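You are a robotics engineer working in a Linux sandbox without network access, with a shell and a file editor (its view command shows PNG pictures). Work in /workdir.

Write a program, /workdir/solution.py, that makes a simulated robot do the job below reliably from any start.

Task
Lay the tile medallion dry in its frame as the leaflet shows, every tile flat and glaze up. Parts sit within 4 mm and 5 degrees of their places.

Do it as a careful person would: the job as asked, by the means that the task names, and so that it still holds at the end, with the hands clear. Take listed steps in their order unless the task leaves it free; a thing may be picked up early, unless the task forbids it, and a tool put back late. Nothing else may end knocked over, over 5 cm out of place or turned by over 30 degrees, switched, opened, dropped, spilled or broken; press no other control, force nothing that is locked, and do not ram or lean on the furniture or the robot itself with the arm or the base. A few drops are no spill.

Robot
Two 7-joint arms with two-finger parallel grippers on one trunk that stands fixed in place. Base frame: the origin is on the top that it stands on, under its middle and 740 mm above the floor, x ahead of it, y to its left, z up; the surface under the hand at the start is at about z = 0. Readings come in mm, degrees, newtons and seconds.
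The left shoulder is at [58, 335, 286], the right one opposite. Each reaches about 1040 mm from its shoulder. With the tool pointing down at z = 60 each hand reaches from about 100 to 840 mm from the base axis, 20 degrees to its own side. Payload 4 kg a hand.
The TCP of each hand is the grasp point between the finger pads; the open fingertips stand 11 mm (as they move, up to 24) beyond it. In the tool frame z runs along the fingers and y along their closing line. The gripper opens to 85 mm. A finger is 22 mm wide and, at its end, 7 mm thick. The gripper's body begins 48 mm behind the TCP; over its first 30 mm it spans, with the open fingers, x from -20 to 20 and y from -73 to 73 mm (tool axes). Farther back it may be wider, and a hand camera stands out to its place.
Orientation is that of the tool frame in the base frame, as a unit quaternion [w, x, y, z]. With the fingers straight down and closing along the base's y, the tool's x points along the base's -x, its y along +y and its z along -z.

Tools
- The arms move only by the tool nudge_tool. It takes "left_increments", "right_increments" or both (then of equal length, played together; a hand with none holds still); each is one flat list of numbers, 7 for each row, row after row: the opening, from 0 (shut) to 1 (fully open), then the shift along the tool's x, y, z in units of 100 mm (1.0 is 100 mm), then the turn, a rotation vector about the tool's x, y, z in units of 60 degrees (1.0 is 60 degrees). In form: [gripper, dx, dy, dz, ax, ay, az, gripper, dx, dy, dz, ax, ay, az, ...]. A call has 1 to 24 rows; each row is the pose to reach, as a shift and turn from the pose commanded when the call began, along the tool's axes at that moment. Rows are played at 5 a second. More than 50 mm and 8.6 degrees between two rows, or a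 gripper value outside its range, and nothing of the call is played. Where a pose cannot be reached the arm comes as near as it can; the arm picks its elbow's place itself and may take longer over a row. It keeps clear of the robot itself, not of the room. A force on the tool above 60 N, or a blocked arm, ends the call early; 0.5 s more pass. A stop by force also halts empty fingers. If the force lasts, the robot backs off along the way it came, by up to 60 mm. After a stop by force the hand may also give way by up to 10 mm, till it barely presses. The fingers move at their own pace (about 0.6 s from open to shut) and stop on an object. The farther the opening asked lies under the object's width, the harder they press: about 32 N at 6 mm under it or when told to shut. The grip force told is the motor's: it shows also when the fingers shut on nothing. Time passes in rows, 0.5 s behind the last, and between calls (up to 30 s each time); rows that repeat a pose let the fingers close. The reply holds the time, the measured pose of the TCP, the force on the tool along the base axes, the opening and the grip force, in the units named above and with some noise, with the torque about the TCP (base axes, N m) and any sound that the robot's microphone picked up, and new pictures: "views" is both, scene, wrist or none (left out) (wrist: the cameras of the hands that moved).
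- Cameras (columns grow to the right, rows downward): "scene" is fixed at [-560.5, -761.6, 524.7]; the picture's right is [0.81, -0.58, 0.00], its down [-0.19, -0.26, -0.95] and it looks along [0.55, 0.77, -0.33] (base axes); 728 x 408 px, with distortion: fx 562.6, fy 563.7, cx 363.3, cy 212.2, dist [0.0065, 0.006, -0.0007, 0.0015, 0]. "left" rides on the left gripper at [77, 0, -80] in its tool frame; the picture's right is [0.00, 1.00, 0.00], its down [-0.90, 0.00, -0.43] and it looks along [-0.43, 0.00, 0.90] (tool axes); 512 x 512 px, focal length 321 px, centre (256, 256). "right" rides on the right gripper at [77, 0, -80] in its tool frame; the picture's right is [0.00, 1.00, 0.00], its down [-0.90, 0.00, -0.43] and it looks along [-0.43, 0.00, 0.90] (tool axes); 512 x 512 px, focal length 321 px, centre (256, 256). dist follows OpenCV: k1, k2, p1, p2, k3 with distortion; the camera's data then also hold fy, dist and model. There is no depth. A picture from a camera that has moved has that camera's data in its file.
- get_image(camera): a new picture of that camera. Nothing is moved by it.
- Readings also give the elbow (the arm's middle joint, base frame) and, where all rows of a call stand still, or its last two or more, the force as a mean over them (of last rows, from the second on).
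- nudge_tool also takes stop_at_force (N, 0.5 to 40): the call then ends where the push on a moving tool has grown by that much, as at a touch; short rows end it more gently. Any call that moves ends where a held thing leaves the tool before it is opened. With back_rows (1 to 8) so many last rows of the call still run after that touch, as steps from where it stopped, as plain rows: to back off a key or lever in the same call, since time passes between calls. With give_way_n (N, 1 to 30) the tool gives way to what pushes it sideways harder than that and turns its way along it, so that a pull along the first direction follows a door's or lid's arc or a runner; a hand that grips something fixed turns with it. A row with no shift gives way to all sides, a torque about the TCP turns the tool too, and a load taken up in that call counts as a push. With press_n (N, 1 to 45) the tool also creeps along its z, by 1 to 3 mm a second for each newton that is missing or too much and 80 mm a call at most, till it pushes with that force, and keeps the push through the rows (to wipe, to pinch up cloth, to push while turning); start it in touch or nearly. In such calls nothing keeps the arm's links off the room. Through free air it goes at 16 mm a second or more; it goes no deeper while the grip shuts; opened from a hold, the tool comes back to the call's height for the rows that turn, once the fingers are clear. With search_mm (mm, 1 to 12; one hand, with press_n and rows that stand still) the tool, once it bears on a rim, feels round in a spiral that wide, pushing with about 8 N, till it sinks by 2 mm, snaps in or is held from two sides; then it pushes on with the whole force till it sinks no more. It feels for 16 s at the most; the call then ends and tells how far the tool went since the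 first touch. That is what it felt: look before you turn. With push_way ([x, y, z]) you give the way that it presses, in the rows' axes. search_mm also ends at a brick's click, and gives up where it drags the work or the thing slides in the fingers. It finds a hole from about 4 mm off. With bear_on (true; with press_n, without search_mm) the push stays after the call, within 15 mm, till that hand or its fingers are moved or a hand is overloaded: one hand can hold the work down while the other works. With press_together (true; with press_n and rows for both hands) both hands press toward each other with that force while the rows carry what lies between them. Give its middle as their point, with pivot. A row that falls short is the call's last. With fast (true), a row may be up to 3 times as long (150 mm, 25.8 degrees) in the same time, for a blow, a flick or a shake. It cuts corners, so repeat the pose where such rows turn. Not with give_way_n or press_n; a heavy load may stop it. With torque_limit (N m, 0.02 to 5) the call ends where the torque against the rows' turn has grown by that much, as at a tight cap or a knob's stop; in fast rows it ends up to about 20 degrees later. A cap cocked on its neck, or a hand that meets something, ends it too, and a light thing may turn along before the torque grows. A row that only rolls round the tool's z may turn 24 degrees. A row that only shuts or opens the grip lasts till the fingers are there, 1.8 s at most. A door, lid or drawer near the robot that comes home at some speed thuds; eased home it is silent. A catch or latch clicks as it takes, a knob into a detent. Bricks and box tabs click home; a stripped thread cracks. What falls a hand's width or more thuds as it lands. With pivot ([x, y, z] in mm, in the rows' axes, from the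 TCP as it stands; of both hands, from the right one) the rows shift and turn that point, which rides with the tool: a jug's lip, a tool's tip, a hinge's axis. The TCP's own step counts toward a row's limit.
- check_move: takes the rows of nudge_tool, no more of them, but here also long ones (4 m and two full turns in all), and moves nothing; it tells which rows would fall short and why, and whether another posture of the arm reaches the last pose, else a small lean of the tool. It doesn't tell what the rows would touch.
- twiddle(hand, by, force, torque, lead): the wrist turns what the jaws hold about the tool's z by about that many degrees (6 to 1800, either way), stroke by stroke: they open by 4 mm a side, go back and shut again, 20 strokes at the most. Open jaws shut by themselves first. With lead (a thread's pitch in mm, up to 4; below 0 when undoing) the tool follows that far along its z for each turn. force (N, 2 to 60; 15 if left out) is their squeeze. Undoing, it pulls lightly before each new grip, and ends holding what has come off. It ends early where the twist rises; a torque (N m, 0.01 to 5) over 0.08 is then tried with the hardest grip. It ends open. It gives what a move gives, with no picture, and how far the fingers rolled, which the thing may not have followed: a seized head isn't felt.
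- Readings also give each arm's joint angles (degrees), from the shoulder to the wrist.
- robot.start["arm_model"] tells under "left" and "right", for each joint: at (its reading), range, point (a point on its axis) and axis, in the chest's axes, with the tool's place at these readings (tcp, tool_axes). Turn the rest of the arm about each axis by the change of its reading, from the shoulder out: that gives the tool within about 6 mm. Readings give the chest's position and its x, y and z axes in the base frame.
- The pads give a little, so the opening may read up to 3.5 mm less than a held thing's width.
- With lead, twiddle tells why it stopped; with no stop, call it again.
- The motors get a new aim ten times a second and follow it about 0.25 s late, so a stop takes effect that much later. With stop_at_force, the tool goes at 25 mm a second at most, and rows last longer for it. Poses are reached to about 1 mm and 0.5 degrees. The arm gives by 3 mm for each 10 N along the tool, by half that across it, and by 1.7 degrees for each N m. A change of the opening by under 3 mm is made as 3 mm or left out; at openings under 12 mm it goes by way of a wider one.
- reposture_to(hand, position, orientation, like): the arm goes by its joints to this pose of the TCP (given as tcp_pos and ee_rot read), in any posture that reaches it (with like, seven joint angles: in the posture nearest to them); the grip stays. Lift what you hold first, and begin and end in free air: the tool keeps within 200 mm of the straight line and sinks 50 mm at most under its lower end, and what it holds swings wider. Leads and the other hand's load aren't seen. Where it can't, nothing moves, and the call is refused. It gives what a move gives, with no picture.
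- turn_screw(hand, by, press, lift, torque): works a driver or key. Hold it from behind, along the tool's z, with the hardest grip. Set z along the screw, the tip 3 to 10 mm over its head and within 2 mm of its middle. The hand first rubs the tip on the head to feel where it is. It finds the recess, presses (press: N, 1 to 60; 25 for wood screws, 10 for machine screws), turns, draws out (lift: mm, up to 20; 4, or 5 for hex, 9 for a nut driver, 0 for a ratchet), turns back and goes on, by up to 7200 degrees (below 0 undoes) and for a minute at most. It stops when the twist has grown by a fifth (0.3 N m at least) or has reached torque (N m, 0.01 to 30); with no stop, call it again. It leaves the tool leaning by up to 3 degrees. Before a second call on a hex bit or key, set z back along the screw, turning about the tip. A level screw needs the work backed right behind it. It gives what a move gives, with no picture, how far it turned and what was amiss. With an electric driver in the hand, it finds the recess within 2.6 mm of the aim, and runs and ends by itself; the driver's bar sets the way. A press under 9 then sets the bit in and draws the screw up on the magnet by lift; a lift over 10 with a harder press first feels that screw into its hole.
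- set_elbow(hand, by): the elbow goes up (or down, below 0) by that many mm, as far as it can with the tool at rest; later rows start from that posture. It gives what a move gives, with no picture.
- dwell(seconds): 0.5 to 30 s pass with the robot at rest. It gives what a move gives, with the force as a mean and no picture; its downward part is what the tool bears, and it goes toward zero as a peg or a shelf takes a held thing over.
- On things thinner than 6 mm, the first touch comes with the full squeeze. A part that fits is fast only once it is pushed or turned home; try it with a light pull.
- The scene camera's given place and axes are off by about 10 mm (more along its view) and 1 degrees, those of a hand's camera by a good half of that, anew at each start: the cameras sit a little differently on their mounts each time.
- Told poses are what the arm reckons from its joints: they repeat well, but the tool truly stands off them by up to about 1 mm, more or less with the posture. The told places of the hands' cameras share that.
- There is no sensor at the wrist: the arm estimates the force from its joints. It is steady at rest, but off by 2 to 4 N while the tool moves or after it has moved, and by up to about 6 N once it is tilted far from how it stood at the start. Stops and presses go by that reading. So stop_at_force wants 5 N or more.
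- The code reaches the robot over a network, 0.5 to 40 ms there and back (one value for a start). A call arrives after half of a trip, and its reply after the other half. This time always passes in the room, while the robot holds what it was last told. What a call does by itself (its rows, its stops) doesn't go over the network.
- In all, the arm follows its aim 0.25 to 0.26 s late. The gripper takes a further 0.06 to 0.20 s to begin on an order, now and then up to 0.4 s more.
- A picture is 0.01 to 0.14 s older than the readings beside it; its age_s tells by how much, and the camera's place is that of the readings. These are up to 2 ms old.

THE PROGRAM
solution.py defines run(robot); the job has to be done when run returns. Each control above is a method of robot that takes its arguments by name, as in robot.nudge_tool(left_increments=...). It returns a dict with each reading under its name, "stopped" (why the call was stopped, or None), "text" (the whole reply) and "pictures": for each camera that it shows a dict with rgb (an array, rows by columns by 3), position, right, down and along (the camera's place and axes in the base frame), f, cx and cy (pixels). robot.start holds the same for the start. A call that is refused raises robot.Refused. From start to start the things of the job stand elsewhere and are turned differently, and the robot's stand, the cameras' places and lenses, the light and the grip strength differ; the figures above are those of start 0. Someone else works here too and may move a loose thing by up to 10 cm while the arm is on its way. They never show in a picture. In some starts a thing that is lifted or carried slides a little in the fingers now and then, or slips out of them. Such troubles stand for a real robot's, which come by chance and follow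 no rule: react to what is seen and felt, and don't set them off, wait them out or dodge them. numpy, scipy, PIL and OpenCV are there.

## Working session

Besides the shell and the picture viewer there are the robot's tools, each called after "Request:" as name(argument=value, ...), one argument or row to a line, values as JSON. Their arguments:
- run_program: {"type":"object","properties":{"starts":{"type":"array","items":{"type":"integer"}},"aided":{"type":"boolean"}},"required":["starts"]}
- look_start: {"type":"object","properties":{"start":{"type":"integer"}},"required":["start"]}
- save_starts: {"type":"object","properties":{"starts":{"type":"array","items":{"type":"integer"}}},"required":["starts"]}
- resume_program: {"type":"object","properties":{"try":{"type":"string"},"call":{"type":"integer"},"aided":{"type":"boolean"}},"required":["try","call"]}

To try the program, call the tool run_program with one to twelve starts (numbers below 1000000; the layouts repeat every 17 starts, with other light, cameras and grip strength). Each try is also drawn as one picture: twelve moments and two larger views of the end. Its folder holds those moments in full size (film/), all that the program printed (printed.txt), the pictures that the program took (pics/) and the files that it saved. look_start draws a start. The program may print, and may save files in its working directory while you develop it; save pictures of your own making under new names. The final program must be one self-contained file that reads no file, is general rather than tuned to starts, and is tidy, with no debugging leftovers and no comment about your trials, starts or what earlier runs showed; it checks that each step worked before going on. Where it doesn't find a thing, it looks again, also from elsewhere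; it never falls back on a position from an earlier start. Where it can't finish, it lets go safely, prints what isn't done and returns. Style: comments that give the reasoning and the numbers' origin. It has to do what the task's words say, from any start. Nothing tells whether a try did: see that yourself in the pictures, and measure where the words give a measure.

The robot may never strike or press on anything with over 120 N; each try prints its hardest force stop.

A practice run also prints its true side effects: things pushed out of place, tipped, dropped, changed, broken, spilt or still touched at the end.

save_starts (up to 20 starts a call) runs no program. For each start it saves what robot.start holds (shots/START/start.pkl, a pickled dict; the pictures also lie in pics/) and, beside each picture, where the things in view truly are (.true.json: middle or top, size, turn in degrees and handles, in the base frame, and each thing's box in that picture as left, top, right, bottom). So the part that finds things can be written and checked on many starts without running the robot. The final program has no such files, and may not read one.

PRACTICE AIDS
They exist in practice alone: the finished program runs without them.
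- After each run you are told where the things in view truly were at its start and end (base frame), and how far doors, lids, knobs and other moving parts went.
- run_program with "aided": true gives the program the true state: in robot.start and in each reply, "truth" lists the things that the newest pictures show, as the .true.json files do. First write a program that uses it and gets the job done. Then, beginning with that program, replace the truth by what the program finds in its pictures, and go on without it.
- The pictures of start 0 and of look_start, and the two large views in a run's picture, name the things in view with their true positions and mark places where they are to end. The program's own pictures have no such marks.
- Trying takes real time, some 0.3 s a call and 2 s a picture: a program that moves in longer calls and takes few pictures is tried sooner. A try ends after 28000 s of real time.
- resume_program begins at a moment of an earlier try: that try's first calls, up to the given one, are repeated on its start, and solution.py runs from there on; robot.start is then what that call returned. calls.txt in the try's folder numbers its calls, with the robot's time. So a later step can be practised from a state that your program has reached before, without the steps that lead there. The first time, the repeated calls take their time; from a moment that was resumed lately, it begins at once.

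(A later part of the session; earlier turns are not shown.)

Request:
run_program(
  starts=[34,37,38,41,46,47],
  aided=true,
)

```text
start 34: the program ran to its end; ended at 651 s after 433 calls; force stops 0; side effects: none; picture: runs/010_start34/film.png
truly, at the start (base frame, mm): blue star tile middle [311.0, -186.0, 5.0], turned 105.0 degrees; brown pencil tile middle [457.0, 373.0, 10.0], turned -67.0 degrees; cream wall tile middle [372.0, 90.0, 5.0], turned -131.0 degrees; brown pencil tile middle [165.0, 645.0, 10.0], turned -162.0 degrees; green wall tile middle [214.0, 34.0, 5.0], turned -10.0 degrees; brown pencil tile middle [363.0, -27.0, 10.0], turned -178.0 degrees; cream wall tile middle [416.0, 578.0, 5.0], turned 20.0 degrees; leaflet middle [666.0, 228.0, 133.0], turned -90.0 degrees
truly, at the end (base frame, mm): blue star tile middle [311.0, 261.0, 17.0], turned 90.0 degrees; green wall tile middle [259.0, 286.0, 17.0], turned 90.0 degrees; brown pencil tile middle [460.0, 239.0, 30.0], turned -90.0 degrees; cream wall tile middle [335.0, 311.0, 17.0], turned -180.0 degrees; green wall tile middle [361.0, 235.0, 17.0], turned 90.0 degrees; brown pencil tile middle [393.0, 256.0, 22.0], turned -90.0 degrees; cream wall tile middle [286.0, 209.0, 17.0], turned 0.0 degrees; brown pencil tile middle [454.0, 215.0, 10.0], turned 90.0 degrees
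At the upper green tile: the green tile is no longer where it was seen.
At the top pencil tile: the right arm fell 8 mm and 1 degrees short.
Putting the tile down: the right arm fell 8 mm and 1 degrees short
At the top pencil tile: the top pencil tile stopped 23 mm over the floor.
At the top pencil tile: the right arm was stopped: stopped in row 5 (right hand): the held thing left the tool; the commanded pose is now the measured one.
At the top pencil tile: the top pencil tile stopped 20 mm over the floor.
At the top pencil tile: the top pencil tile stopped 20 mm over the floor.
At the top pencil tile: the pencil tile is no longer where it was seen.
At the top pencil tile: the pencil tile is no longer where it was seen.
At the top pencil tile: the pencil tile is no longer where it was seen.
At the top pencil tile: the pencil tile is no longer where it was seen.
At the top pencil tile: the pencil tile is no longer where it was seen.
Giving up: the top pencil tile could not be laid
Not done: top pencil tile, left pencil tile, bottom pencil tile, right pencil tile

start 37: the program ran to its end; ended at 856 s after 547 calls; force stops 0; side effects: none; picture: runs/010_start37/film.png
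truly, at the start (base frame, mm): blue star tile middle [499.0, -84.0, 5.0], turned -6.0 degrees; green wall tile middle [229.0, 606.0, 5.0], turned 120.0 degrees; brown pencil tile middle [249.0, 412.0, 10.0], turned 93.0 degrees; cream wall tile middle [152.0, -19.0, 5.0], turned 179.0 degrees; brown pencil tile middle [381.0, 519.0, 10.0], turned 76.0 degrees; green wall tile middle [340.0, -121.0, 5.0], turned -33.0 degrees; brown pencil tile middle [152.0, -125.0, 10.0], turned -164.0 degrees; brown pencil tile middle [315.0, -286.0, 10.0], turned 14.0 degrees; leaflet middle [596.0, 258.0, 133.0], turned -95.0 degrees
truly, at the end (base frame, mm): blue star tile middle [310.0, 159.0, 17.0], turned 0.0 degrees; green wall tile middle [261.0, 183.0, 17.0], turned -90.0 degrees; brown pencil tile middle [317.0, 241.0, 22.0], turned 0.0 degrees; cream wall tile middle [335.0, 210.0, 17.0], turned 180.0 degrees; brown pencil tile middle [392.0, 153.0, 22.0], turned -90.0 degrees; green wall tile middle [360.0, 134.0, 17.0], turned -90.0 degrees; brown pencil tile middle [194.0, -119.0, 7.0], turned -160.0 degrees; cream wall tile middle [285.0, 109.0, 17.0], turned -180.0 degrees; brown pencil tile middle [228.0, 167.0, 22.0], turned 90.0 degrees
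At the top pencil tile: the left arm was stopped: stopped in row 4 (left hand): the held thing left the tool; the commanded pose is now the measured one.
At the top pencil tile: the pencil tile is no longer where it was seen.
At the top pencil tile: no pencil tile shows near [ 185. -108.].
At the top pencil tile: the pencil tile is no longer where it was seen.
At the top pencil tile: the left arm was stopped: stopped in row 6 (left hand): the held thing left the tool; the commanded pose is now the measured one.
At the left pencil tile: no pencil tile shows near [ 185. -106.].
At the right pencil tile: the pencil tile is no longer where it was seen.
At the right pencil tile: the pencil tile is no longer where it was seen.
At the right pencil tile: the fingers shut to 0 mm on the pencil tile.
At the right pencil tile: the pencil tile is no longer where it was seen.
At the right pencil tile: the pencil tile is no longer where it was seen.
At the right pencil tile: no pencil tile shows near [ 195. -114.].
At the right pencil tile: the fingers shut to 0 mm on the pencil tile.
Giving up: the right arm was stopped: stopped in row 3 (right hand): the held thing left the tool; the commanded pose is now the measured one
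Not done: right pencil tile

start 38: the program ran to its end; ended at 388 s after 230 calls; force stops 0; side effects: none; picture: runs/010_start38/film.png
truly, at the start (base frame, mm): blue star tile middle [335.0, -302.0, 5.0], turned 166.0 degrees; green wall tile middle [248.0, 134.0, 5.0], turned -84.0 degrees; brown pencil tile middle [42.0, 214.0, 10.0], turned -37.0 degrees; cream wall tile middle [157.0, -307.0, 5.0], turned -88.0 degrees; brown pencil tile middle [297.0, 346.0, 10.0], turned 174.0 degrees; green wall tile middle [429.0, -307.0, 5.0], turned 107.0 degrees; brown pencil tile middle [333.0, -445.0, 10.0], turned 153.0 degrees; cream wall tile middle [394.0, 133.0, 5.0], turned 8.0 degrees; brown pencil tile middle [268.0, -302.0, 10.0], turned 90.0 degrees; leaflet middle [567.0, -7.0, 133.0], turned -91.0 degrees
truly, at the end (base frame, mm): blue star tile middle [260.0, -91.0, 17.0], turned -90.0 degrees; green wall tile middle [210.0, -65.0, 17.0], turned -90.0 degrees; brown pencil tile middle [42.0, 214.0, 10.0], turned -37.0 degrees; cream wall tile middle [286.0, -40.0, 17.0], turned 0.0 degrees; brown pencil tile middle [297.0, 346.0, 10.0], turned 174.0 degrees; green wall tile middle [311.0, -115.0, 17.0], turned 90.0 degrees; brown pencil tile middle [333.0, -445.0, 10.0], turned 153.0 degrees; cream wall tile middle [365.0, 85.0, 5.0], turned 5.0 degrees; brown pencil tile middle [268.0, -302.0, 10.0], turned 90.0 degrees
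At the left cream tile: the right arm was stopped: stopped in row 5 (right hand): the held thing left the tool; the commanded pose is now the measured one.
At the left cream tile: the left arm cannot get down to the cream tile.
At the right cream tile: no cream tile is found within reach.
At the right cream tile: no cream tile is found within reach.
At the right cream tile: no cream tile is found within reach.
At the right cream tile: no cream tile is found within reach.
At the right cream tile: no cream tile is found within reach.
At the right cream tile: no cream tile is found within reach.
At the right cream tile: no cream tile is found within reach.
At the right cream tile: no cream tile is found within reach.
At the right cream tile: no cream tile is found within reach.
At the right cream tile: no cream tile is found within reach.
Giving up: the right cream tile could not be laid
Not done: right cream tile, top pencil tile, left pencil tile, bottom pencil tile, right pencil tile

start 41: the program ran to its end; ended at 478 s after 339 calls; force stops 0; side effects: none; picture: runs/010_start41/film.png
truly, at the start (base frame, mm): blue star tile middle [521.0, -128.0, 5.0], turned 161.0 degrees; green wall tile middle [789.0, -29.0, 5.0], turned 24.0 degrees; brown pencil tile middle [675.0, 97.0, 10.0], turned 104.0 degrees; cream wall tile middle [327.0, 101.0, 5.0], turned -146.0 degrees; brown pencil tile middle [931.0, 159.0, 10.0], turned -75.0 degrees; green wall tile middle [342.0, -35.0, 5.0], turned -102.0 degrees; brown pencil tile middle [197.0, -41.0, 10.0], turned -94.0 degrees; cream wall tile middle [752.0, 157.0, 5.0], turned -97.0 degrees; brown pencil tile middle [63.0, 150.0, 10.0], turned 0.0 degrees; leaflet middle [452.0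, -299.0, 133.0], turned 177.0 degrees
truly, at the end (base frame, mm): blue star tile middle [510.0, 38.0, 17.0], turned 90.0 degrees; green wall tile middle [535.0, 89.0, 17.0], turned 0.0 degrees; brown pencil tile middle [502.0, -42.0, 22.0], turned 180.0 degrees; cream wall tile middle [560.0, 15.0, 17.0], turned -90.0 degrees; brown pencil tile middle [428.0, 47.0, 22.0], turned -90.0 degrees; green wall tile middle [485.0, -11.0, 17.0], turned 0.0 degrees; brown pencil tile middle [518.0, 121.0, 22.0], turned 0.0 degrees; cream wall tile middle [461.0, 64.0, 17.0], turned -90.0 degrees; brown pencil tile middle [592.0, 32.0, 22.0], turned -90.0 degrees; leaflet middle [452.0, -299.0, 133.0], turned 177.0 degrees
All nine tiles lie in their places.

start 46: the program ran to its end; ended at 783 s after 503 calls; force stops 4, the hardest at 86 N; side effects: none; picture: runs/010_start46/film.png
truly, at the start (base frame, mm): blue star tile middle [399.0, -14.0, 5.0], turned -96.0 degrees; green wall tile middle [790.0, 258.0, 5.0], turned 95.0 degrees; brown pencil tile middle [533.0, -80.0, 10.0], turned -33.0 degrees; cream wall tile middle [366.0, 210.0, 5.0], turned 134.0 degrees; brown pencil tile middle [779.0, 34.0, 10.0], turned 35.0 degrees; green wall tile middle [173.0, 286.0, 5.0], turned 60.0 degrees; brown pencil tile middle [293.0, 50.0, 10.0], turned -48.0 degrees; cream wall tile middle [942.0, 188.0, 5.0], turned -141.0 degrees; brown pencil tile middle [164.0, 52.0, 10.0], turned -67.0 degrees; leaflet middle [594.0, -250.0, 133.0], turned -178.0 degrees
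truly, at the end (base frame, mm): blue star tile middle [560.0, 89.0, 17.0], turned 90.0 degrees; green wall tile middle [535.0, 40.0, 17.0], turned -180.0 degrees; brown pencil tile middle [530.0, -31.0, 10.0], turned 0.0 degrees; cream wall tile middle [610.0, 65.0, 17.0], turned 90.0 degrees; brown pencil tile middle [777.0, 38.0, 10.0], turned 32.0 degrees; green wall tile middle [584.0, 140.0, 17.0], turned 180.0 degrees; brown pencil tile middle [709.0, -54.0, 31.0], turned -162.0 degrees; cream wall tile middle [510.0, 115.0, 17.0], turned -90.0 degrees; brown pencil tile middle [552.0, 8.0, 22.0], turned -180.0 degrees
fell 64 mm and 16 degrees short.
At the star tile: the left arm was stopped: stopped in row 9 (left hand): the held thing left the tool; the commanded pose is now the measured one.
At the star tile: the left arm was stopped: stopped in row 20 (left hand): the held thing left the tool; the commanded pose is now the measured one.
At the lower green tile: the right arm fell 27 mm and 14 degrees short.
At the lower green tile: the fingers shut to 42 mm on the green tile.
At the lower green tile: the right arm fell 13 mm and 3 degrees short.
At the right cream tile: the left arm was stopped: stopped in row 5 (left hand): the held thing left the tool; the commanded pose is now the measured one.
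At the top pencil tile: the right arm was stopped: stopped in row 20 (right hand): the force on the tool passed its limit at 70 N (the readings are from after the stop); the commanded pose is now the measured one.
At the top pencil tile: the right arm was stopped: stopped in row 4 (right hand): the force on the tool passed its limit at 86 N (the readings are from after the stop); the commanded pose is now the measured one.
At the top pencil tile: the right arm was stopped: stopped in row 4 (right hand): the force on the tool passed its limit at 69 N (the readings are from after the stop); the commanded pose is now the measured one.
At the top pencil tile: the right arm was stopped: stopped in row 4 (right hand): the force on the tool passed its limit at 66 N (the readings are from after the stop); the commanded pose is now the measured one.
At the top pencil tile: the frame does not show under the held tile.
At the top pencil tile: the pencil tile is no longer where it was seen.
At the left pencil tile: the pencil tile is no longer where it was seen.
At the left pencil tile: the pencil tile lies out of reach.
At the left pencil tile: no pencil tile shows near [530. -77.].
At the left pencil tile: the pencil tile is no longer where it was seen.
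At the left pencil tile: the pencil tile is no longer where it was seen.
At the left pencil tile: the fingers met something 23 mm too high.
At the left pencil tile: the pencil tile is no longer where it was seen.
At the left pencil tile: the fingers met something 23 mm too high.
At the left pencil tile: the pencil tile is no longer where it was seen.
At the left pencil tile: the left arm fell 8 mm and 1 degrees short.
Giving up: the left pencil tile could not be laid
Not done: left pencil tile, bottom pencil tile, right pencil tile

start 47: the program ran to its end; ended at 462 s after 329 calls; force stops 0; side effects: none; picture: runs/010_start47/film.png
truly, at the start (base frame, mm): blue star tile middle [393.0, -209.0, 5.0], turned -59.0 degrees; green wall tile middle [257.0, 144.0, 5.0], turned -43.0 degrees; brown pencil tile middle [311.0, 429.0, 10.0], turned 51.0 degrees; cream wall tile middle [116.0, -188.0, 5.0], turned -96.0 degrees; brown pencil tile middle [460.0, 90.0, 10.0], turned -87.0 degrees; green wall tile middle [308.0, -323.0, 5.0], turned -15.0 degrees; brown pencil tile middle [188.0, -255.0, 10.0], turned -87.0 degrees; cream wall tile middle [266.0, 268.0, 5.0], turned -38.0 degrees; brown pencil tile middle [348.0, -489.0, 10.0], turned 141.0 degrees; leaflet middle [629.0, -94.0, 133.0], turned -92.0 degrees
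truly, at the end (base frame, mm): blue star tile middle [310.0, -41.0, 17.0], turned 90.0 degrees; green wall tile middle [261.0, -16.0, 17.0], turned -90.0 degrees; brown pencil tile middle [302.0, -122.0, 22.0], turned 0.0 degrees; cream wall tile middle [286.0, -90.0, 17.0], turned 0.0 degrees; brown pencil tile middle [392.0, -48.0, 22.0], turned -90.0 degrees; green wall tile middle [360.0, -65.0, 17.0], turned -90.0 degrees; brown pencil tile middle [317.0, 41.0, 22.0], turned 0.0 degrees; cream wall tile middle [335.0, 9.0, 17.0], turned 0.0 degrees; brown pencil tile middle [229.0, -32.0, 22.0], turned -90.0 degrees
At the left cream tile: the cream tile is no longer where it was seen.
All nine tiles lie in their places.
```

```bash
cd /workdir; cat > lg.sh <<'E'
# usage: lg.sh start from-pattern nlines
f=$(ls -d runs/*_start$1 | tail -1)/out.txt
grep -v "   reply: every\|  shift \[" $f | awk -v p="$2" '$0~p{f=1} f' | head -${3:-30} | sed 's/  */ /g; s/; the commanded pose is now the measured one//' | cut -c1-200
E
sh lg.sh 34 "===== top pencil" 42; grep -h set_elbow runs/010*/out.txt | head -8
```

```text
[236 353s v55] ===== top pencil tile
[239 361s v56] pick right cost 0.4 [ 362.9 -26.4 -0.1 -178.4 0. -0. ] grip 0.0 [0. 0.] final TRUE [363.0, -27.0, 10.0] y-178.0 t0 z[0.0, 20.0]
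[246 368s v57] feel True left [ 0.5 -0.1 3.6] tip 0.4 load None
[250 373s v58] load 12.7 [ 0. 0. -10.4 -0. -0. -0. ] at [ 363.3 -25.8 39.7 -178.3 -0.1 -0.1] TRUE [363.0, -27.0, 49.0] y-178.0 t0 z[39.0, 59.0]
[252 377s v59] load 12.7 [ 0. 0. -10.4 -0. 0. -0. ] at [394.6 251.7 39.2 -90. -0. -0.4] TRUE [395.0, 251.0, 49.0] y-90.0 t0 z[38.0, 59.0]
[255 379s v60] load 12.7 [ -1.6 0. -10.3 -0. 11.7 -0. ] at [394.4 254.3 24.2 -90.1 11.7 -0.4] TRUE [395.0, 252.0, 34.0] y-90.0 t0 z[23.0, 44.0]
[256 382s v60] PRINT At the top pencil tile: the right arm fell 8 mm and 1 degrees short.
[257 382s v60] PRINT Putting the tile down: the right arm fell 8 mm and 1 degrees short
[259 385s v60] feel True left [-1.1 0.8 24.7] tip 31.0 load 22.8
[262 390s v60] reply: right hand out of reach, approached as far as the arm can row 1 (row 1: joint 4 at its end (1 is at the shoulder); short by 5.0 mm and 1.0 degrees)
[268 405s v61] pick left cost 1.2 [ 97.1 -134. -0. 47.8 0. -0. ] grip 0.0 [0. 0.] final TRUE [97.0, -135.0, 10.0] y-132.0 t0 z[0.0, 20.0]
[275 413s v62] feel True left [ 0.4 -0.6 3. ] tip -0.2 load None
[280 418s v63] load 13.3 [ 0.5 -0. -11.5 0. -0. 0. ] at [ 97.2 -134.7 40.4 48.1 0.1 -0.1] TRUE [97.0, -135.0, 51.0] y-132.0 t0 z[41.0, 61.0]
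[284 429s v63] reply: left hand out of reach, approached as far as the arm can row 1
[284 429s v63] set_elbow [44.6, 32.2, 43.5, 125.3, -38.1, 36.3, -63.7] [29.9, 28.1, 23.2, 124.7, -21.8, 30.9, -80.4]
[285 429s v64] load 12.7 [ -0.4 -0. -11.5 0. -0. 0. ] at [395.3 253.4 39.5 -90. -0.3 -0.1] TRUE [395.0, 253.0, 47.0] y90.0 t0 z[36.0, 57.0]
[289 432s v65] load 12.7 [ 0.8 -0. -11.5 0. -0. 0. ] at [396.4 251.1 36.1 -90. 0.2 0. ] TRUE [396.0, 251.0, 43.0] y90.0 t0 z[33.0, 53.0]
[292 435s v65] feel True left [ 0.1 0.2 17.9] tip 46.4 load 34.9
[292 435s v65] PRINT At the top pencil tile: the top pencil tile stopped 23 mm over the floor.
[296 442s v65] feel True left [ 0.2 -0.1 6.9] tip 14.4 load 2.9
[303 456s v66] pick right cost 0.1 [490.3 180.8 -0.1 -89.9 0. -0. ] grip 0.0 [0. 0.] final TRUE [491.0, 181.0, 10.0] y90.0 t0 z[0.0, 20.0]
[311 464s v67] feel True left [-0.3 0.1 3.4] tip 0.3 load None
[316 470s v68] load 12.7 [ 0.5 0. -10.8 -0. -0. -0. ] at [489.4 181.6 40. -90. -0.3 0.1] TRUE [490.0, 181.0, 50.0] y90.0 t0 z[40.0, 60.0]
[317 471s v68] stopped: stopped in row 5 (right hand): the held thing left the tool
[317 471s v68] PRINT At the top pencil tile: the right arm was stopped: stopped in row 5 (right hand): the held thing left the tool.
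[325 488s v69] pick left cost 1.3 [457.4 372.4 -0.1 113.5 0. -0. ] grip -2.0 [ 0. -5.] final TRUE [457.0, 373.0, 10.0] y-67.0 t0 z[0.0, 20.0]
[331 494s v70] feel True left [1. 1.1 3.2] tip 0.0 load None
[335 499s v71] load 12.7 [ -0.3 -0. -12.3 0. 5. 0. ] at [457.3 372. 40.1 113.3 -0.1 -0.3] TRUE [457.0, 372.0, 50.0] y-67.0 t1 z[40.0, 60.0]
[338 502s v72] load 12.7 [ -0.7 -0. -12.3 0. 5. 0. ] at [395.3 249.8 39.4 90.1 -0.2 -0.4] TRUE [395.0, 250.0, 49.0] y-90.0 t0 z[39.0, 60.0]
[342 505s v73] load 12.7 [ -0.7 -0. -12.3 0. 5. 0. ] at [395.4 249.8 43.8 90.1 0.1 0.2] TRUE [396.0, 250.0, 54.0] y-90.0 t1 z[43.0, 64.0]
[345 508s v73] feel True left [ 0.3 -0.2 15.1] tip 43.4 load 32.1
[345 508s v73] PRINT At the top pencil tile: the top pencil tile stopped 20 mm over the floor.
[348 514s v73] feel True left [-0.1 0.3 3.9] tip 11.2 load -0.1
[355 529s v74] pick right cost 0.5 [489.3 240.8 -0.1 -89.9 0. -0. ] grip 2.0 [0. 5.] final TRUE [490.0, 240.0, 10.0] y-90.0 t0 z[0.0, 20.0]
[363 538s v75] feel False left [0.5 0.3 3.3] tip 0.2 load None
[367 542s v76] load 12.7 [ 0.5 0. -12.1 -0. -5. -0. ] at [489.4 241.7 40.7 -89.6 0.1 -0. ] TRUE [490.0, 241.0, 51.0] y-90.0 t0 z[41.0, 61.0]
[370 545s v77] load 12.7 [ -8.5 0. -12. -0. 0.4 -0. ] at [395. 260.3 41.9 -89.7 5.5 -0. ] TRUE [396.0, 250.0, 51.0] y-90.0 t0 z[41.0, 61.0]
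[372 546s v78] load 12.7 [ 0.7 0. -12.6 -0. -3.9 -0. ] at [394.3 242. 43.4 -89.7 -4.3 -0.3] TRUE [395.0, 242.0, 54.0] y-90.0 t5 z[36.0, 72.0]
[376 552s v78] feel True left [ 0.1 0.4 15. ] tip 43.7 load 32.0
[376 552s v78] PRINT At the top pencil tile: the top pencil tile stopped 20 mm over the floor.
[380 558s v78] feel True left [ 0.5 -0.2 23.9] tip 31.6 load 19.9
[384 563s v79] pick right cost 0.1 [459.6 217.1 -0. -90. 0. -0. ] grip 0.0 [0. 0.] final TRUE [454.0, 215.0, 10.0] y90.0 t0 z[0.0, 20.0]
[47 89s v17]    set_elbow [42.9, 49.0, -52.4, 62.7, 37.0, 83.6, 78.6] [53.8, 42.0, -23.7, 63.1, 15.9, 77.7, 91.2]
[60 129s v21]    set_elbow [37.3, 31.2, -36.6, 109.4, 25.0, 47.3, 82.9] [57.8, 26.3, -7.2, 110.1, 4.7, 43.7, 102.4]
[284 429s v63]    set_elbow [44.6, 32.2, 43.5, 125.3, -38.1, 36.3, -63.7] [29.9, 28.1, 23.2, 124.7, -21.8, 30.9, -80.4]
[416 624s v85]    set_elbow [50.1, 34.7, 51.4, 108.7, -34.0, 53.6, -72.6] [33.2, 28.6, 25.1, 108.0, -16.6, 47.2, -89.6]
[43 88s v15]    set_elbow [51.9, 43.7, -39.6, 65.8, 26.6, 79.4, -35.0] [70.6, 38.0, 0.4, 67.0, -0.2, 75.2, -17.1]
[189 304s v45]    set_elbow [61.2, 37.8, -32.8, 95.6, 24.2, 54.0, 46.8] [77.9, 33.4, -6.3, 96.5, 4.4, 50.5, 64.0]
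[204 323s v48]    set_elbow [83.4, 43.9, 33.2, 97.2, -30.9, 48.2, -36.3] [73.5, 41.3, 16.9, 96.7, -16.3, 44.3, -48.6]
[266 415s v65]    set_elbow [-13.1, 37.6, 31.6, 113.8, -32.9, 42.3, -9.6] [-16.1, 36.7, 27.2, 113.8, -29.4, 40.7, -13.0]
```

```bash
cd /workdir && ls && wc -l src/* && cat src/00_head.py src/20_arm.py
```

```text
base_lib.py
build.sh
cal0.py
col.py
ex1.py
ex2.py
ex3.py
ex4.py
lg.sh
lib.py
mont.py
mont2.py
pics
runs
shots
show.py
solution.py
src
start0
t1.py
t2.py
t3.py
t_laid.py
t_leaf.py
t_plan.py
t_survey.py
v
  205 src/00_head.py
  447 src/10_vision.py
  331 src/20_arm.py
  154 src/30_bench.py
  157 src/40_plan.py
  404 src/50_job.py
   67 src/dev.py
 1765 total
"""Lay the tile medallion dry in its frame, in the order of the leaflet's steps.

Units are mm, degrees and newtons; places are in the base frame unless a comment says otherwise.

The joints of the medallion are about 1 mm wide, which is less than the arms and the cameras are
off. So each hand camera is first calibrated on the frame, heights are felt for with the
fingertips, and a tile is steered to its place by pictures that show it together with the frame.
"""
import itertools
import math
from collections import namedtuple

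import cv2
import numpy as np
from scipy.ndimage import gaussian_filter1d
from scipy.optimize import least_squares, linprog
from scipy.spatial.transform import Rotation

# ---------------------------------------------------------------------------------------------
# The kit
# ---------------------------------------------------------------------------------------------

# Length, width, height, and the radius to which the top edges are rounded.
Size = namedtuple("Size", "length width height rounding")
SIZES = {
    "green": Size(99.0, 49.0, 10.0, 1.0),
    "cream": Size(99.0, 49.0, 10.0, 1.0),
    "star": Size(49.0, 49.0, 10.0, 1.0),
    "pencil": Size(163.0, 13.0, 20.0, 4.0),
}

# The frame: half widths of its opening, of its rails' outside and of the board under them, and
# the heights of its floor and of the rails' top over the table.
INNER, OUTER, BOARD = 90.0, 110.0, 113.0
FLOOR, RIM = 12.0, 20.0

# The leaflet's steps 2 to 8. u runs to the right and v toward the rail marked TOP, from the
# frame's middle; turn is the direction of the tile's length. The wall tiles lie on a 50 mm grid
# round the star, and each pencil tile runs into one corner. home is the way, in u and v, to what a
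# tile will lie against: the wall tiles laid before it, or for a pencil tile that corner.
Slot = namedtuple("Slot", "name kind u v turn home")
SLOTS = (
    Slot("upper green tile", "green", 25.0, 50.0, 0.0, (0, 0)),
    Slot("star tile", "star", 0.0, 0.0, 90.0, (0, 1)),
    Slot("left cream tile", "cream", -50.0, 25.0, 90.0, (1, 0)),
    Slot("lower green tile", "green", -25.0, -50.0, 0.0, (0, 1)),
    Slot("right cream tile", "cream", 50.0, -25.0, 90.0, (-1, 1)),
    Slot("top pencil tile", "pencil", 7.0, 82.0, 0.0, (1, 1)),
    Slot("left pencil tile", "pencil", -82.0, 7.0, 90.0, (-1, 1)),
    Slot("bottom pencil tile", "pencil", -7.0, -82.0, 0.0, (-1, -1)),
    Slot("right pencil tile", "pencil", 82.0, -7.0, 90.0, (1, -1)),
)

# The leaflet is an A3 sheet that leans back on a foot.
LEAFLET_WIDTH, LEAFLET_DEPTH, LEAFLET_HEIGHT, LEAFLET_LEAN = 420.0, 193.0, 265.0, 27.0


class Trouble(Exception):
    """A step did not work; the message says what was seen or felt."""


# ---------------------------------------------------------------------------------------------
# Geometry
# ---------------------------------------------------------------------------------------------

UP = np.array([0.0, 0.0, 1.0])
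FINGERS_DOWN = np.diag([-1.0, 1.0, -1.0])


def wrap(angle, period=360.0):
    return (angle + period / 2) % period - period / 2


def ramp(value, zero, one):
    return np.clip((value - zero) / (one - zero), 0.0, 1.0)


def turned(yaw, pitch=0.0, roll=0.0):
    return Rotation.from_euler("ZYX", [yaw, pitch, roll], degrees=True).as_matrix()


class Pose:
    """A place p and axes R (as columns)."""

    def __init__(self, p, R):
        self.p, self.R = np.array(p, float), np.array(R, float)

    @staticmethod
    def level(x, y, z, yaw):
        return Pose([x, y, z], turned(yaw))

    @staticmethod
    def tool(p, yaw, pitch=0.0, roll=0.0):
        """Fingers down at yaw 0, with the camera on the -x side; pitch swings them toward it."""
        return Pose(p, turned(yaw, pitch, roll) @ FINGERS_DOWN)

    def __mul__(self, other):
        return Pose(self.p + self.R @ other.p, self.R @ other.R)

    def __call__(self, points):
        return np.asarray(points, float) @ self.R.T + self.p

    def inverse(self):
        return Pose(-self.R.T @ self.p, self.R.T)

    def shifted(self, by):
        return Pose(self.p + by, self.R)

    def at_height(self, z):
        return Pose([self.p[0], self.p[1], z], self.R)

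    def varied(self, x):
        """Shifted by x[:3] along its own axes and turned about them by the vector x[3:]."""
        return self * Pose(x[:3], Rotation.from_rotvec(x[3:], degrees=True).as_matrix())

    def spun(self, turn):
        return self.varied([0, 0, 0, 0, 0, turn])

    def toward(self, other, share):
        step = self.inverse() * other
        return self.varied(share * np.r_[step.p, Rotation.from_matrix(step.R).as_rotvec(degrees=True)])

    def flattened(self, z):
        return Pose.level(self.p[0], self.p[1], z, self.yaw)

    @property
    def yaw(self):
        return math.degrees(math.atan2(self.R[1, 0], self.R[0, 0]))

    @property
    def tilt(self):
        return math.degrees(math.acos(min(1.0, abs(self.R[2, 2]))))

    @property
    def tool_angles(self):
        return Rotation.from_matrix(self.R @ FINGERS_DOWN).as_euler("ZYX", degrees=True)


def angle_between(a, b):
    return math.degrees(Rotation.from_matrix(a.R.T @ b.R).magnitude())


def box_corners(xs, ys, zs):
    return np.array(list(itertools.product(xs, ys, zs)), float)


def plan_distance(points, pose, length, width):
    """How far points lie outside a rectangle, seen from above (below 0 inside it)."""
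    local = np.abs(pose.flattened(0).inverse()(points)[..., :2]) - [length / 2, width / 2]
    return np.linalg.norm(np.maximum(local, 0), axis=-1) + np.minimum(local.max(-1), 0)


def tip_reach(opening):
    """How far the fingertips stand beyond the TCP: 24 mm shut, 11 mm open, on a 60 mm link."""
    return math.sqrt(60.0 ** 2 - (opening / 2 - 5.0) ** 2) - 35.8


def finger_points(opening):
    """In the tool's axes: the pads' corners, the fingers' backs, and the links behind them."""
    gap, tip = opening / 2, tip_reach(opening)
    one = np.vstack([box_corners((-11, 0, 11), (gap, gap + 7), (tip, tip - 15)),
                     box_corners((-9, 9), (gap + 14,), (tip - 6,)),
                     box_corners((-20, 0, 20), (gap + 20, gap + 38), (tip - 38,))])
    return np.vstack([one, one * [1, -1, 1]])


def tip_height(tool, opening):
    return tool(finger_points(opening))[:, 2].min()


def place_all(poses, points):
    """The same points carried by each of many poses."""
    P, R = np.array([pose.p for pose in poses]), np.array([pose.R for pose in poses])
    return P[:, None] + np.einsum("nij,kj->nki", R, points)


class Tile:
    """A tile as last seen. Its pose is the middle of its underside, with x along its length."""

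    def __init__(self, kind, pose, score=1.0):
        self.kind, self.pose, self.score = kind, pose, score
        self.size = SIZES[kind]
        self.period = 90 if kind == "star" else 180  # the turn that leaves it looking the same

    def moved(self, by):
        return Tile(self.kind, by * self.pose)

    def offset(self, pose):
        """How far it is from a pose, seen from above, in mm and in degrees."""
        return np.linalg.norm((self.pose.p - pose.p)[:2]), abs(wrap(self.pose.yaw - pose.yaw, self.period))

    def footprint(self, margin, step):
        """Points that cover its underside and a margin round it, in its own axes."""
        xs, ys = (np.linspace(-half, half, math.ceil(2 * half / step) + 1)
                  for half in (self.size.length / 2 + margin, self.size.width / 2 + margin))
        return box_corners(xs, ys, (0,))

    def corners(self):
        length, width, height, _ = self.size
        return self.pose(box_corners((-length / 2, length / 2), (-width / 2, width / 2), (0, height)))

    def distance(self, points):
        return plan_distance(points, self.pose, self.size.length, self.size.width)


# ---------------------------------------------------------------------------------------------
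# The arms
# ---------------------------------------------------------------------------------------------

FULL_OPENING = 85.0
# The force reading wanders by up to 4 N in motion; a touch has to stand out from that.
TOUCH_FORCE = 6.0
# Nothing low stands higher than a laid pencil tile, at 32 mm.
PASSING_HEIGHT = 40.0

# Balls that cover a hand behind its fingers, as x, y, z and radius in the tool's axes: knuckles,
# palm, camera with its bracket, and the wrist up to its joint.
HAND_BALLS = np.array([
    (0, 48, -50, 22), (0, -48, -50, 22), (0, 0, -85, 42), (0, 0, -130, 42), (80, 0, -92, 30), (50, 0, -115, 25),
    (50, 0, -165, 35), (0, 0, -180, 42), (0, 0, -240, 45), (0, 0, -305, 52)], float)
LINK_RADIUS = 48.0
# The mast between the arms: a foot of 100 mm across with a plate on it, and a pole that leans back.
MAST_BALLS = np.array([(0, 0, 20, 52), (0, 0, 65, 52), (-10, 0, 130, 30), (-25, 0, 200, 30),
                       (-45, 0, 290, 30), (-65, 0, 380, 30), (-85, 0, 470, 30)], float)


class Body:
    """The robot with its latest readings, and what its arms have to keep clear of."""

    def __init__(self, robot):
        self.robot = robot
        self.reading = dict(robot.start)
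        self.leaflet = None
        self.table = None
        self.arms = {hand: Arm(self, hand) for hand in ("left", "right")}

    def call(self, control, **arguments):
        try:
            reply = getattr(self.robot, control)(**arguments)
        except self.robot.Refused as refusal:
            raise Trouble(f"{control} was refused: {refusal}")
        self.reading.update(reply)
        return reply

    def other(self, arm):
        return self.arms["left" if arm.hand == "right" else "right"]

    def clearance(self, points):
        """How far points are from the mast, the arms' pedestals and the leaflet."""
        gaps = [np.min(np.linalg.norm(points[..., None, :] - MAST_BALLS[:, :3], axis=-1) - MAST_BALLS[:, 3], -1)]
        for arm in self.arms.values():
            off = points - arm.shoulder
            gaps.append(np.hypot(np.linalg.norm(off[..., :2], axis=-1), np.maximum(off[..., 2], 0)) - LINK_RADIUS)
        if self.leaflet is not None:
            x, y, z = np.moveaxis(self.leaflet.inverse()(points), -1, 0)
            lean = math.radians(LEAFLET_LEAN)
            before = np.maximum(x * math.cos(lean) + z * math.sin(lean), z - LEAFLET_HEIGHT)
            before = np.maximum(before, -LEAFLET_DEPTH - x)
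            beside = np.abs(y) - LEAFLET_WIDTH / 2
            # 8 mm are taken off for the error of its measured place.
            gaps.append(np.hypot(np.maximum(before, 0), np.maximum(beside, 0)) - 8)
        return np.min(gaps, 0)


class Arm:
    """One arm: what it can reach with its elbow up, and how it gets there."""

    def __init__(self, body, hand):
        self.body, self.hand = body, hand
        start = body.robot.start
        model = start["arm_model"][hand]
        chest = Pose(start["chest position"], np.array(start["chest axes"]).T)
        joints = chest(model["point"])
        self.shoulder = np.array([joints[0, 0], joints[0, 1], joints[1, 2]])
        self.upper = np.linalg.norm(joints[3] - joints[1])
        self.fore = np.linalg.norm(joints[5] - joints[3])
        self.wrist_to_tcp = np.linalg.norm(chest(model["tcp"]) - joints[5])
        self.sense = np.sign(model["axis"][0][2])  # joints 1, 3, 5 and 7 count mirrored on the two arms
        self.outward = np.sign(self.shoulder[1])
        self.aim = self.pose  # the commanded pose, from which rows are counted
        self.asked_opening = self.opening
        self.load = None  # the tile in the fingers, with its pose in the tool's axes
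        self.camera = Camera(start["pictures"][hand], self.pose)

    @property
    def pose(self):
        w, x, y, z = self.body.reading[self.hand + "_ee_rot"]
        return Pose(self.body.reading[self.hand + "_tcp_pos"], Rotation.from_quat([x, y, z, w]).as_matrix())

    @property
    def opening(self):
        return self.body.reading[self.hand + "_opening"]

    def look(self):
        reply = self.body.call("get_image", camera=self.hand)
        return View(self.camera, reply["pictures"][self.hand], self.opening)

    # ----- what can be reached

    def heading(self, p):
        return math.degrees(math.atan2(p[1] - self.shoulder[1], p[0] - self.shoulder[0]))

    def posture(self, poses):
        """Joint angles, elbows, wrists and reaches for tool poses, with the elbow straight up."""
        P, R = np.array([pose.p for pose in poses]), np.array([pose.R for pose in poses])
        along = R[:, :, 2]
        wrist = P - self.wrist_to_tcp * along
        span = wrist - self.shoulder
        reach, out = np.linalg.norm(span, axis=1), np.hypot(span[:, 0], span[:, 1])
        radial = span * [1, 1, 0] / out[:, None]
        bend = np.arccos(np.clip((reach ** 2 - self.upper ** 2 - self.fore ** 2) / (2 * self.upper * self.fore), -1, 1))
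        lean = np.arctan2(out, span[:, 2]) - np.arctan2(self.fore * np.sin(bend), self.upper + self.fore * np.cos(bend))
        elbow = self.shoulder + self.upper * (radial * np.sin(lean)[:, None] + UP * np.cos(lean)[:, None])
        forearm = radial * np.sin(lean + bend)[:, None] + UP * np.cos(lean + bend)[:, None]
        hinge = np.cross(forearm, along)

        def about(axis, a, b):
            return np.arctan2(np.sum(np.cross(a, b) * axis, 1), np.sum(a * b, 1))

        angles = np.degrees(np.stack([
            self.sense * np.arctan2(span[:, 1], span[:, 0]), lean, 0 * lean, bend,
            -self.sense * about(forearm, np.cross(UP, radial), hinge),
            np.arccos(np.clip(np.sum(forearm * along, 1), -1, 1)),
            -self.sense * about(along, -hinge, R[:, :, 1])], 1))
        return angles, elbow, wrist, reach

    def strain(self, poses, passing=False, load=None):
        """For each tool pose 0 if it is easy, more near a limit, and infinity if it cannot be had.

        Poses that are only passed through may come a little nearer to the limits.
        """
        angles, elbow, wrist, reach = self.posture(poses)
        hand = place_all(poses, HAND_BALLS[:, :3])
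        forearm = wrist[:, None] + (elbow - wrist)[:, None] * np.linspace(0.2, 0.8, 4)[:, None]
        small = box_corners((-11, 11), (-45, 45), (-10,))
        if load is not None:
            small = np.vstack([small, load.corners(), load.pose.p])
        small = place_all(poses, small)
        gap = np.min([np.min(self.body.clearance(hand) - HAND_BALLS[:, 3], 1),
                      np.min(self.body.clearance(forearm), 1) - LINK_RADIUS,
                      np.min(self.body.clearance(small), 1),
                      np.min(hand[..., 2] - HAND_BALLS[:, 3], 1) - RIM], 0)
        # Joint 4 ends at a reach of 243 mm and the arm is straight at 735 mm. Near its limits, and
        # from about 140 degrees of joint 7 on, the arm swings its elbow aside by itself.
        give = 1.0 if passing else 0.0
        roll = np.abs(angles[:, 6])
        possible = ((reach > 264 - 6 * give) & (reach < 722 + 5 * give) & (gap > 6 - 5 * give)
                    & (roll < 160 + 8 * give) & (np.abs(angles[:, 0]) < 160) & (np.abs(angles[:, 4]) < 160)
                    & (angles[:, 5] > 20 - 8 * give) & (angles[:, 5] < 110 + 4 * give)
                    & (np.linalg.norm((wrist - self.shoulder)[:, :2], axis=1) > 100))
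        strain = (ramp(reach, 310, 264) ** 2 + ramp(reach, 680, 722) ** 2 + 2 * ramp(roll, 105, 160) ** 2
                  + 2 * ramp(gap, 35, 6) ** 2 + ramp(angles[:, 5], 35, 20))
        if self.body.table is not None:  # beyond the table's edge there may be a wall
            strain += 2 * np.any(~self.body.table.holds(hand) & (hand[..., 0] > self.shoulder[0]), 1)
        return np.where(possible, strain, math.inf)

    def route(self, start, goal, load=None):
        """Tool poses from start to goal, round the shoulder and as low as can be, or None."""
        ends = np.array([[self.heading(pose.p), np.linalg.norm((pose.p - self.shoulder)[:2]), pose.p[2],
                          *pose.tool_angles] for pose in (start, goal)])
        # Of the ways round that lead to the goal's yaw, only one keeps joint 7 within its range.
        roll = -self.sense * np.diff(self.posture([start, goal])[0][:, 6])[0]
        sweep = ends[1, 0] - ends[0, 0] - roll
        ends[1, 3] = ends[0, 3] + sweep + wrap(ends[1, 3] - ends[0, 3] - sweep)
        detours = itertools.product((0, 60, 160, 300), (0, 50, -50, 110, -110, 180, -220))
        for rise, bulge in sorted(detours, key=lambda detour: 4 * detour[0] + abs(detour[1])):
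            s = np.linspace(0, 1, 121)[:, None]
            track = ends[0] + s * (ends[1] - ends[0])
            track[:, 1:3] += np.minimum(1, 1.4 * np.sin(np.pi * s)) * [bulge, rise]
            heading = np.radians(track[:, 0])
            P = np.c_[self.shoulder[:2] + track[:, 1:2] * np.c_[np.cos(heading), np.sin(heading)], track[:, 2]]
            R = Rotation.from_euler("ZYX", track[:, 3:], degrees=True).as_matrix() @ FINGERS_DOWN
            poses = [Pose(*pair) for pair in zip(P, R)]
            if (np.isfinite(self.strain(poses[3:], True, load)).all()
                    and np.abs(np.diff(self.posture(poses)[0], axis=0)).max() < 20):
                return poses
        return None

    def viewpoint(self, point, distance, yaw, pitch=0.0, aside=0.0):
        """A tool pose, as like the wished one as may be, whose camera sees a point over the fingers."""
        poses, costs = [], []
        for turn, lean, farther in itertools.product((0, 25, -25, 50, -50, 90, -90, 135, -135),
                                                     (0, 15, -15, 30, -30, 45), (1.0, 1.25, 1.6)):
            tool = Pose.tool([0, 0, 0], yaw + turn, pitch + lean)
            camera = tool * self.camera.mount
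            poses.append(tool.shifted(point - camera.p - distance * farther * camera.R @ [aside, -0.2, 1]))
            costs.append(abs(turn) / 50 + abs(lean) / 30 + 2 * (farther - 1) if poses[-1].p[2] > 80 else math.inf)
        costs = costs + self.strain(poses)
        return poses[np.argmin(costs)] if np.isfinite(costs.min()) else None

    # ----- moving

    def rows(self, poses, opening):
        rows = []
        for pose in poses:
            step = self.aim.inverse() * pose
            turn = Rotation.from_matrix(step.R).as_rotvec(degrees=True)
            rows += [min(opening / FULL_OPENING, 1.0), *step.p / 100, *turn / 60]
        return {self.hand + "_increments": [float(value) for value in rows]}

    def follow(self, track, stride=30.0, **options):
        """Move through the poses of track in rows of about stride mm. Returns why it stopped, or None."""
        track = [self.aim] + list(track)
        lengths = [max(np.linalg.norm(b.p - a.p) / stride, angle_between(a, b) / 6.5, 1e-6)
                   for a, b in zip(track, track[1:])]
        marks = np.r_[0, np.cumsum(lengths)]
        poses = []
        for mark in np.linspace(0, marks[-1], math.ceil(marks[-1]) + 1)[1:]:
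            i = min(np.searchsorted(marks, mark) - 1, len(lengths) - 1)
            poses.append(track[i].toward(track[i + 1], (mark - marks[i]) / lengths[i]))
        # The last pose is repeated so that the arm has settled when it is read. Calls are kept to
        # 20 rows, which is well short of half a turn.
        poses.append(poses[-1])
        for first in range(0, len(poses), 20):
            part = poses[first:first + 20]
            reply = self.body.call("nudge_tool", **self.rows(part, self.asked_opening), **options)
            self.aim, now = part[-1], self.pose
            if reply["stopped"]:
                nearest = min(part, key=lambda pose: np.linalg.norm(pose.p - now.p) + 3 * angle_between(pose, now))
                self.aim = Pose(now.p, nearest.R if angle_between(nearest, now) < 1 else now.R)
                return reply["stopped"]
            missed = np.linalg.norm(now.p - self.aim.p), angle_between(now, self.aim)
            if missed[0] > 8 or missed[1] > 4:
                self.aim = now
                raise Trouble(f"the {self.hand} arm fell {missed[0]:.0f} mm and {missed[1]:.0f} degrees short")
        return None

    def move(self, *track, stride=30.0):
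        """Move through free air, where any stop is trouble."""
        stopped = self.follow(track, stride)
        now = self.pose
        if not stopped and (np.linalg.norm(now.p - self.aim.p) > 1.8 or angle_between(now, self.aim) > 1.0):
            self.aim = now  # the reckoned aim has drifted from the robot's own
            stopped = self.follow(track[-1:], stride)
        if stopped:
            raise Trouble(f"the {self.hand} arm was stopped: {stopped}")

    def trim(self, goal):
        """Make a small move as exactly as can be. The joints stick till their aim is about 1 mm off."""
        for _ in range(3):
            stopped = self.follow([goal], 5.0)
            if stopped:
                raise Trouble(f"the {self.hand} arm was stopped: {stopped}")
            if np.linalg.norm(self.pose.p - goal.p) < 0.7 and angle_between(self.pose, goal) < 0.45:
                return
            self.aim = self.aim.toward(self.pose, 0.5)

    def rise(self, by):
        if by > 0:
            self.move(self.aim.shifted(UP * by), stride=12.0)

    def clear_up(self):
        """Rise till the fingers and their load can pass over everything on the table."""
        lowest = tip_height(self.aim, self.opening)
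        if self.load is not None:
            lowest = min(lowest, self.aim(self.load.corners())[:, 2].min())
        self.rise(PASSING_HEIGHT - lowest)

    def feel(self, goal):
        """Move straight toward goal until something is touched; tells whether it was.

        A touch that comes early is tried once more, since the force reading may have misled.
        """
        for _ in range(2):
            stopped = self.follow([goal], 4.0, stop_at_force=TOUCH_FORCE)
            if not stopped or not self.holds_load() or np.linalg.norm(self.pose.p - goal.p) < 5.5:
                break
        return bool(stopped)

    def holds_load(self):
        """False if there should be a tile in the fingers, but they are not as far apart as it is wide."""
        return self.load is None or self.opening > self.load.size.width - 4

    def set_fingers(self, opening):
        """Open or shut, with a second of rest: 0.6 s for the way and up to 0.6 s of delay."""
        self.asked_opening = max(opening, 0.0)
        self.body.call("nudge_tool", **self.rows([self.aim] * 5, self.asked_opening))

    def falls_short(self, track):
        """Whether the robot's own check, which knows its body best, objects to a track."""
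        return "would fall short" in self.body.call("check_move", **self.rows(track, self.asked_opening))["text"]

    def swing(self, goal):
        """Go to a pose by the joints, ending with the elbow up. The hand may stray on the way."""
        x, y, z, w = Rotation.from_matrix(goal.R).as_quat()
        reply = self.body.call("reposture_to", hand=self.hand, position=[float(c) for c in goal.p],
                               orientation=[float(c) for c in (w, x, y, z)],
                               like=[float(angle) for angle in self.posture([goal])[0][0]])
        self.aim = self.pose if reply["stopped"] else goal
        if reply["stopped"]:
            raise Trouble(f"the {self.hand} arm was stopped: {reply['stopped']}")

    def overlook(self, heading, radius, pitch):
        """A pose well above the leaflet, with the camera outward; heading counts to the arm's own side."""
        heading *= self.outward
        return Pose.tool(self.shoulder * [1, 1, 0] + turned(heading) @ [radius, 0, 420.0], heading + 180, pitch)

    @property
    def rest(self):
        return self.overlook(40, 300, 0)

    def elbow_astray(self):
        return np.linalg.norm(self.posture([self.pose])[1][0] - self.body.reading[self.hand + "_elbow"]) > 90

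    def park(self):
        if np.linalg.norm(self.aim.p - self.rest.p) < 5 and not self.elbow_astray():
            return
        self.clear_up()
        track = None if self.elbow_astray() else self.route(self.aim, self.rest, self.load)
        if track:
            self.move(*track, stride=40.0)
            return
        # Back out along the fingers and go up, out of the way of all that a swing might meet.
        start = self.aim.varied([0, 0, -40, 0, 0, 0]) if self.aim.p[2] < 150 else self.aim
        inward = (self.shoulder - start.p) * [1, 1, 0]
        inward *= max(0.0, 1 - 520 / np.linalg.norm(inward))
        self.move(start, start.shifted(inward).at_height(max(start.p[2], 400.0)))
        self.swing(self.rest)

    def travel(self, goal):
        """Go to a pose in free air, with the other arm out of the way."""
        self.body.other(self).park()
        self.clear_up()
        if self.load is None and self.elbow_astray():
            self.park()
        track = self.route(self.aim, goal, self.load)
        if track is None and self.load is None:
            self.park()
            track = self.route(self.aim, goal)
        if track is None:
            raise Trouble(f"the {self.hand} arm has no way to {goal.p.round()}")
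        self.move(*track, stride=40.0 if self.load is None else 25.0)
        if self.elbow_astray():
            self.body.call("set_elbow", hand=self.hand, by=300.0)
```

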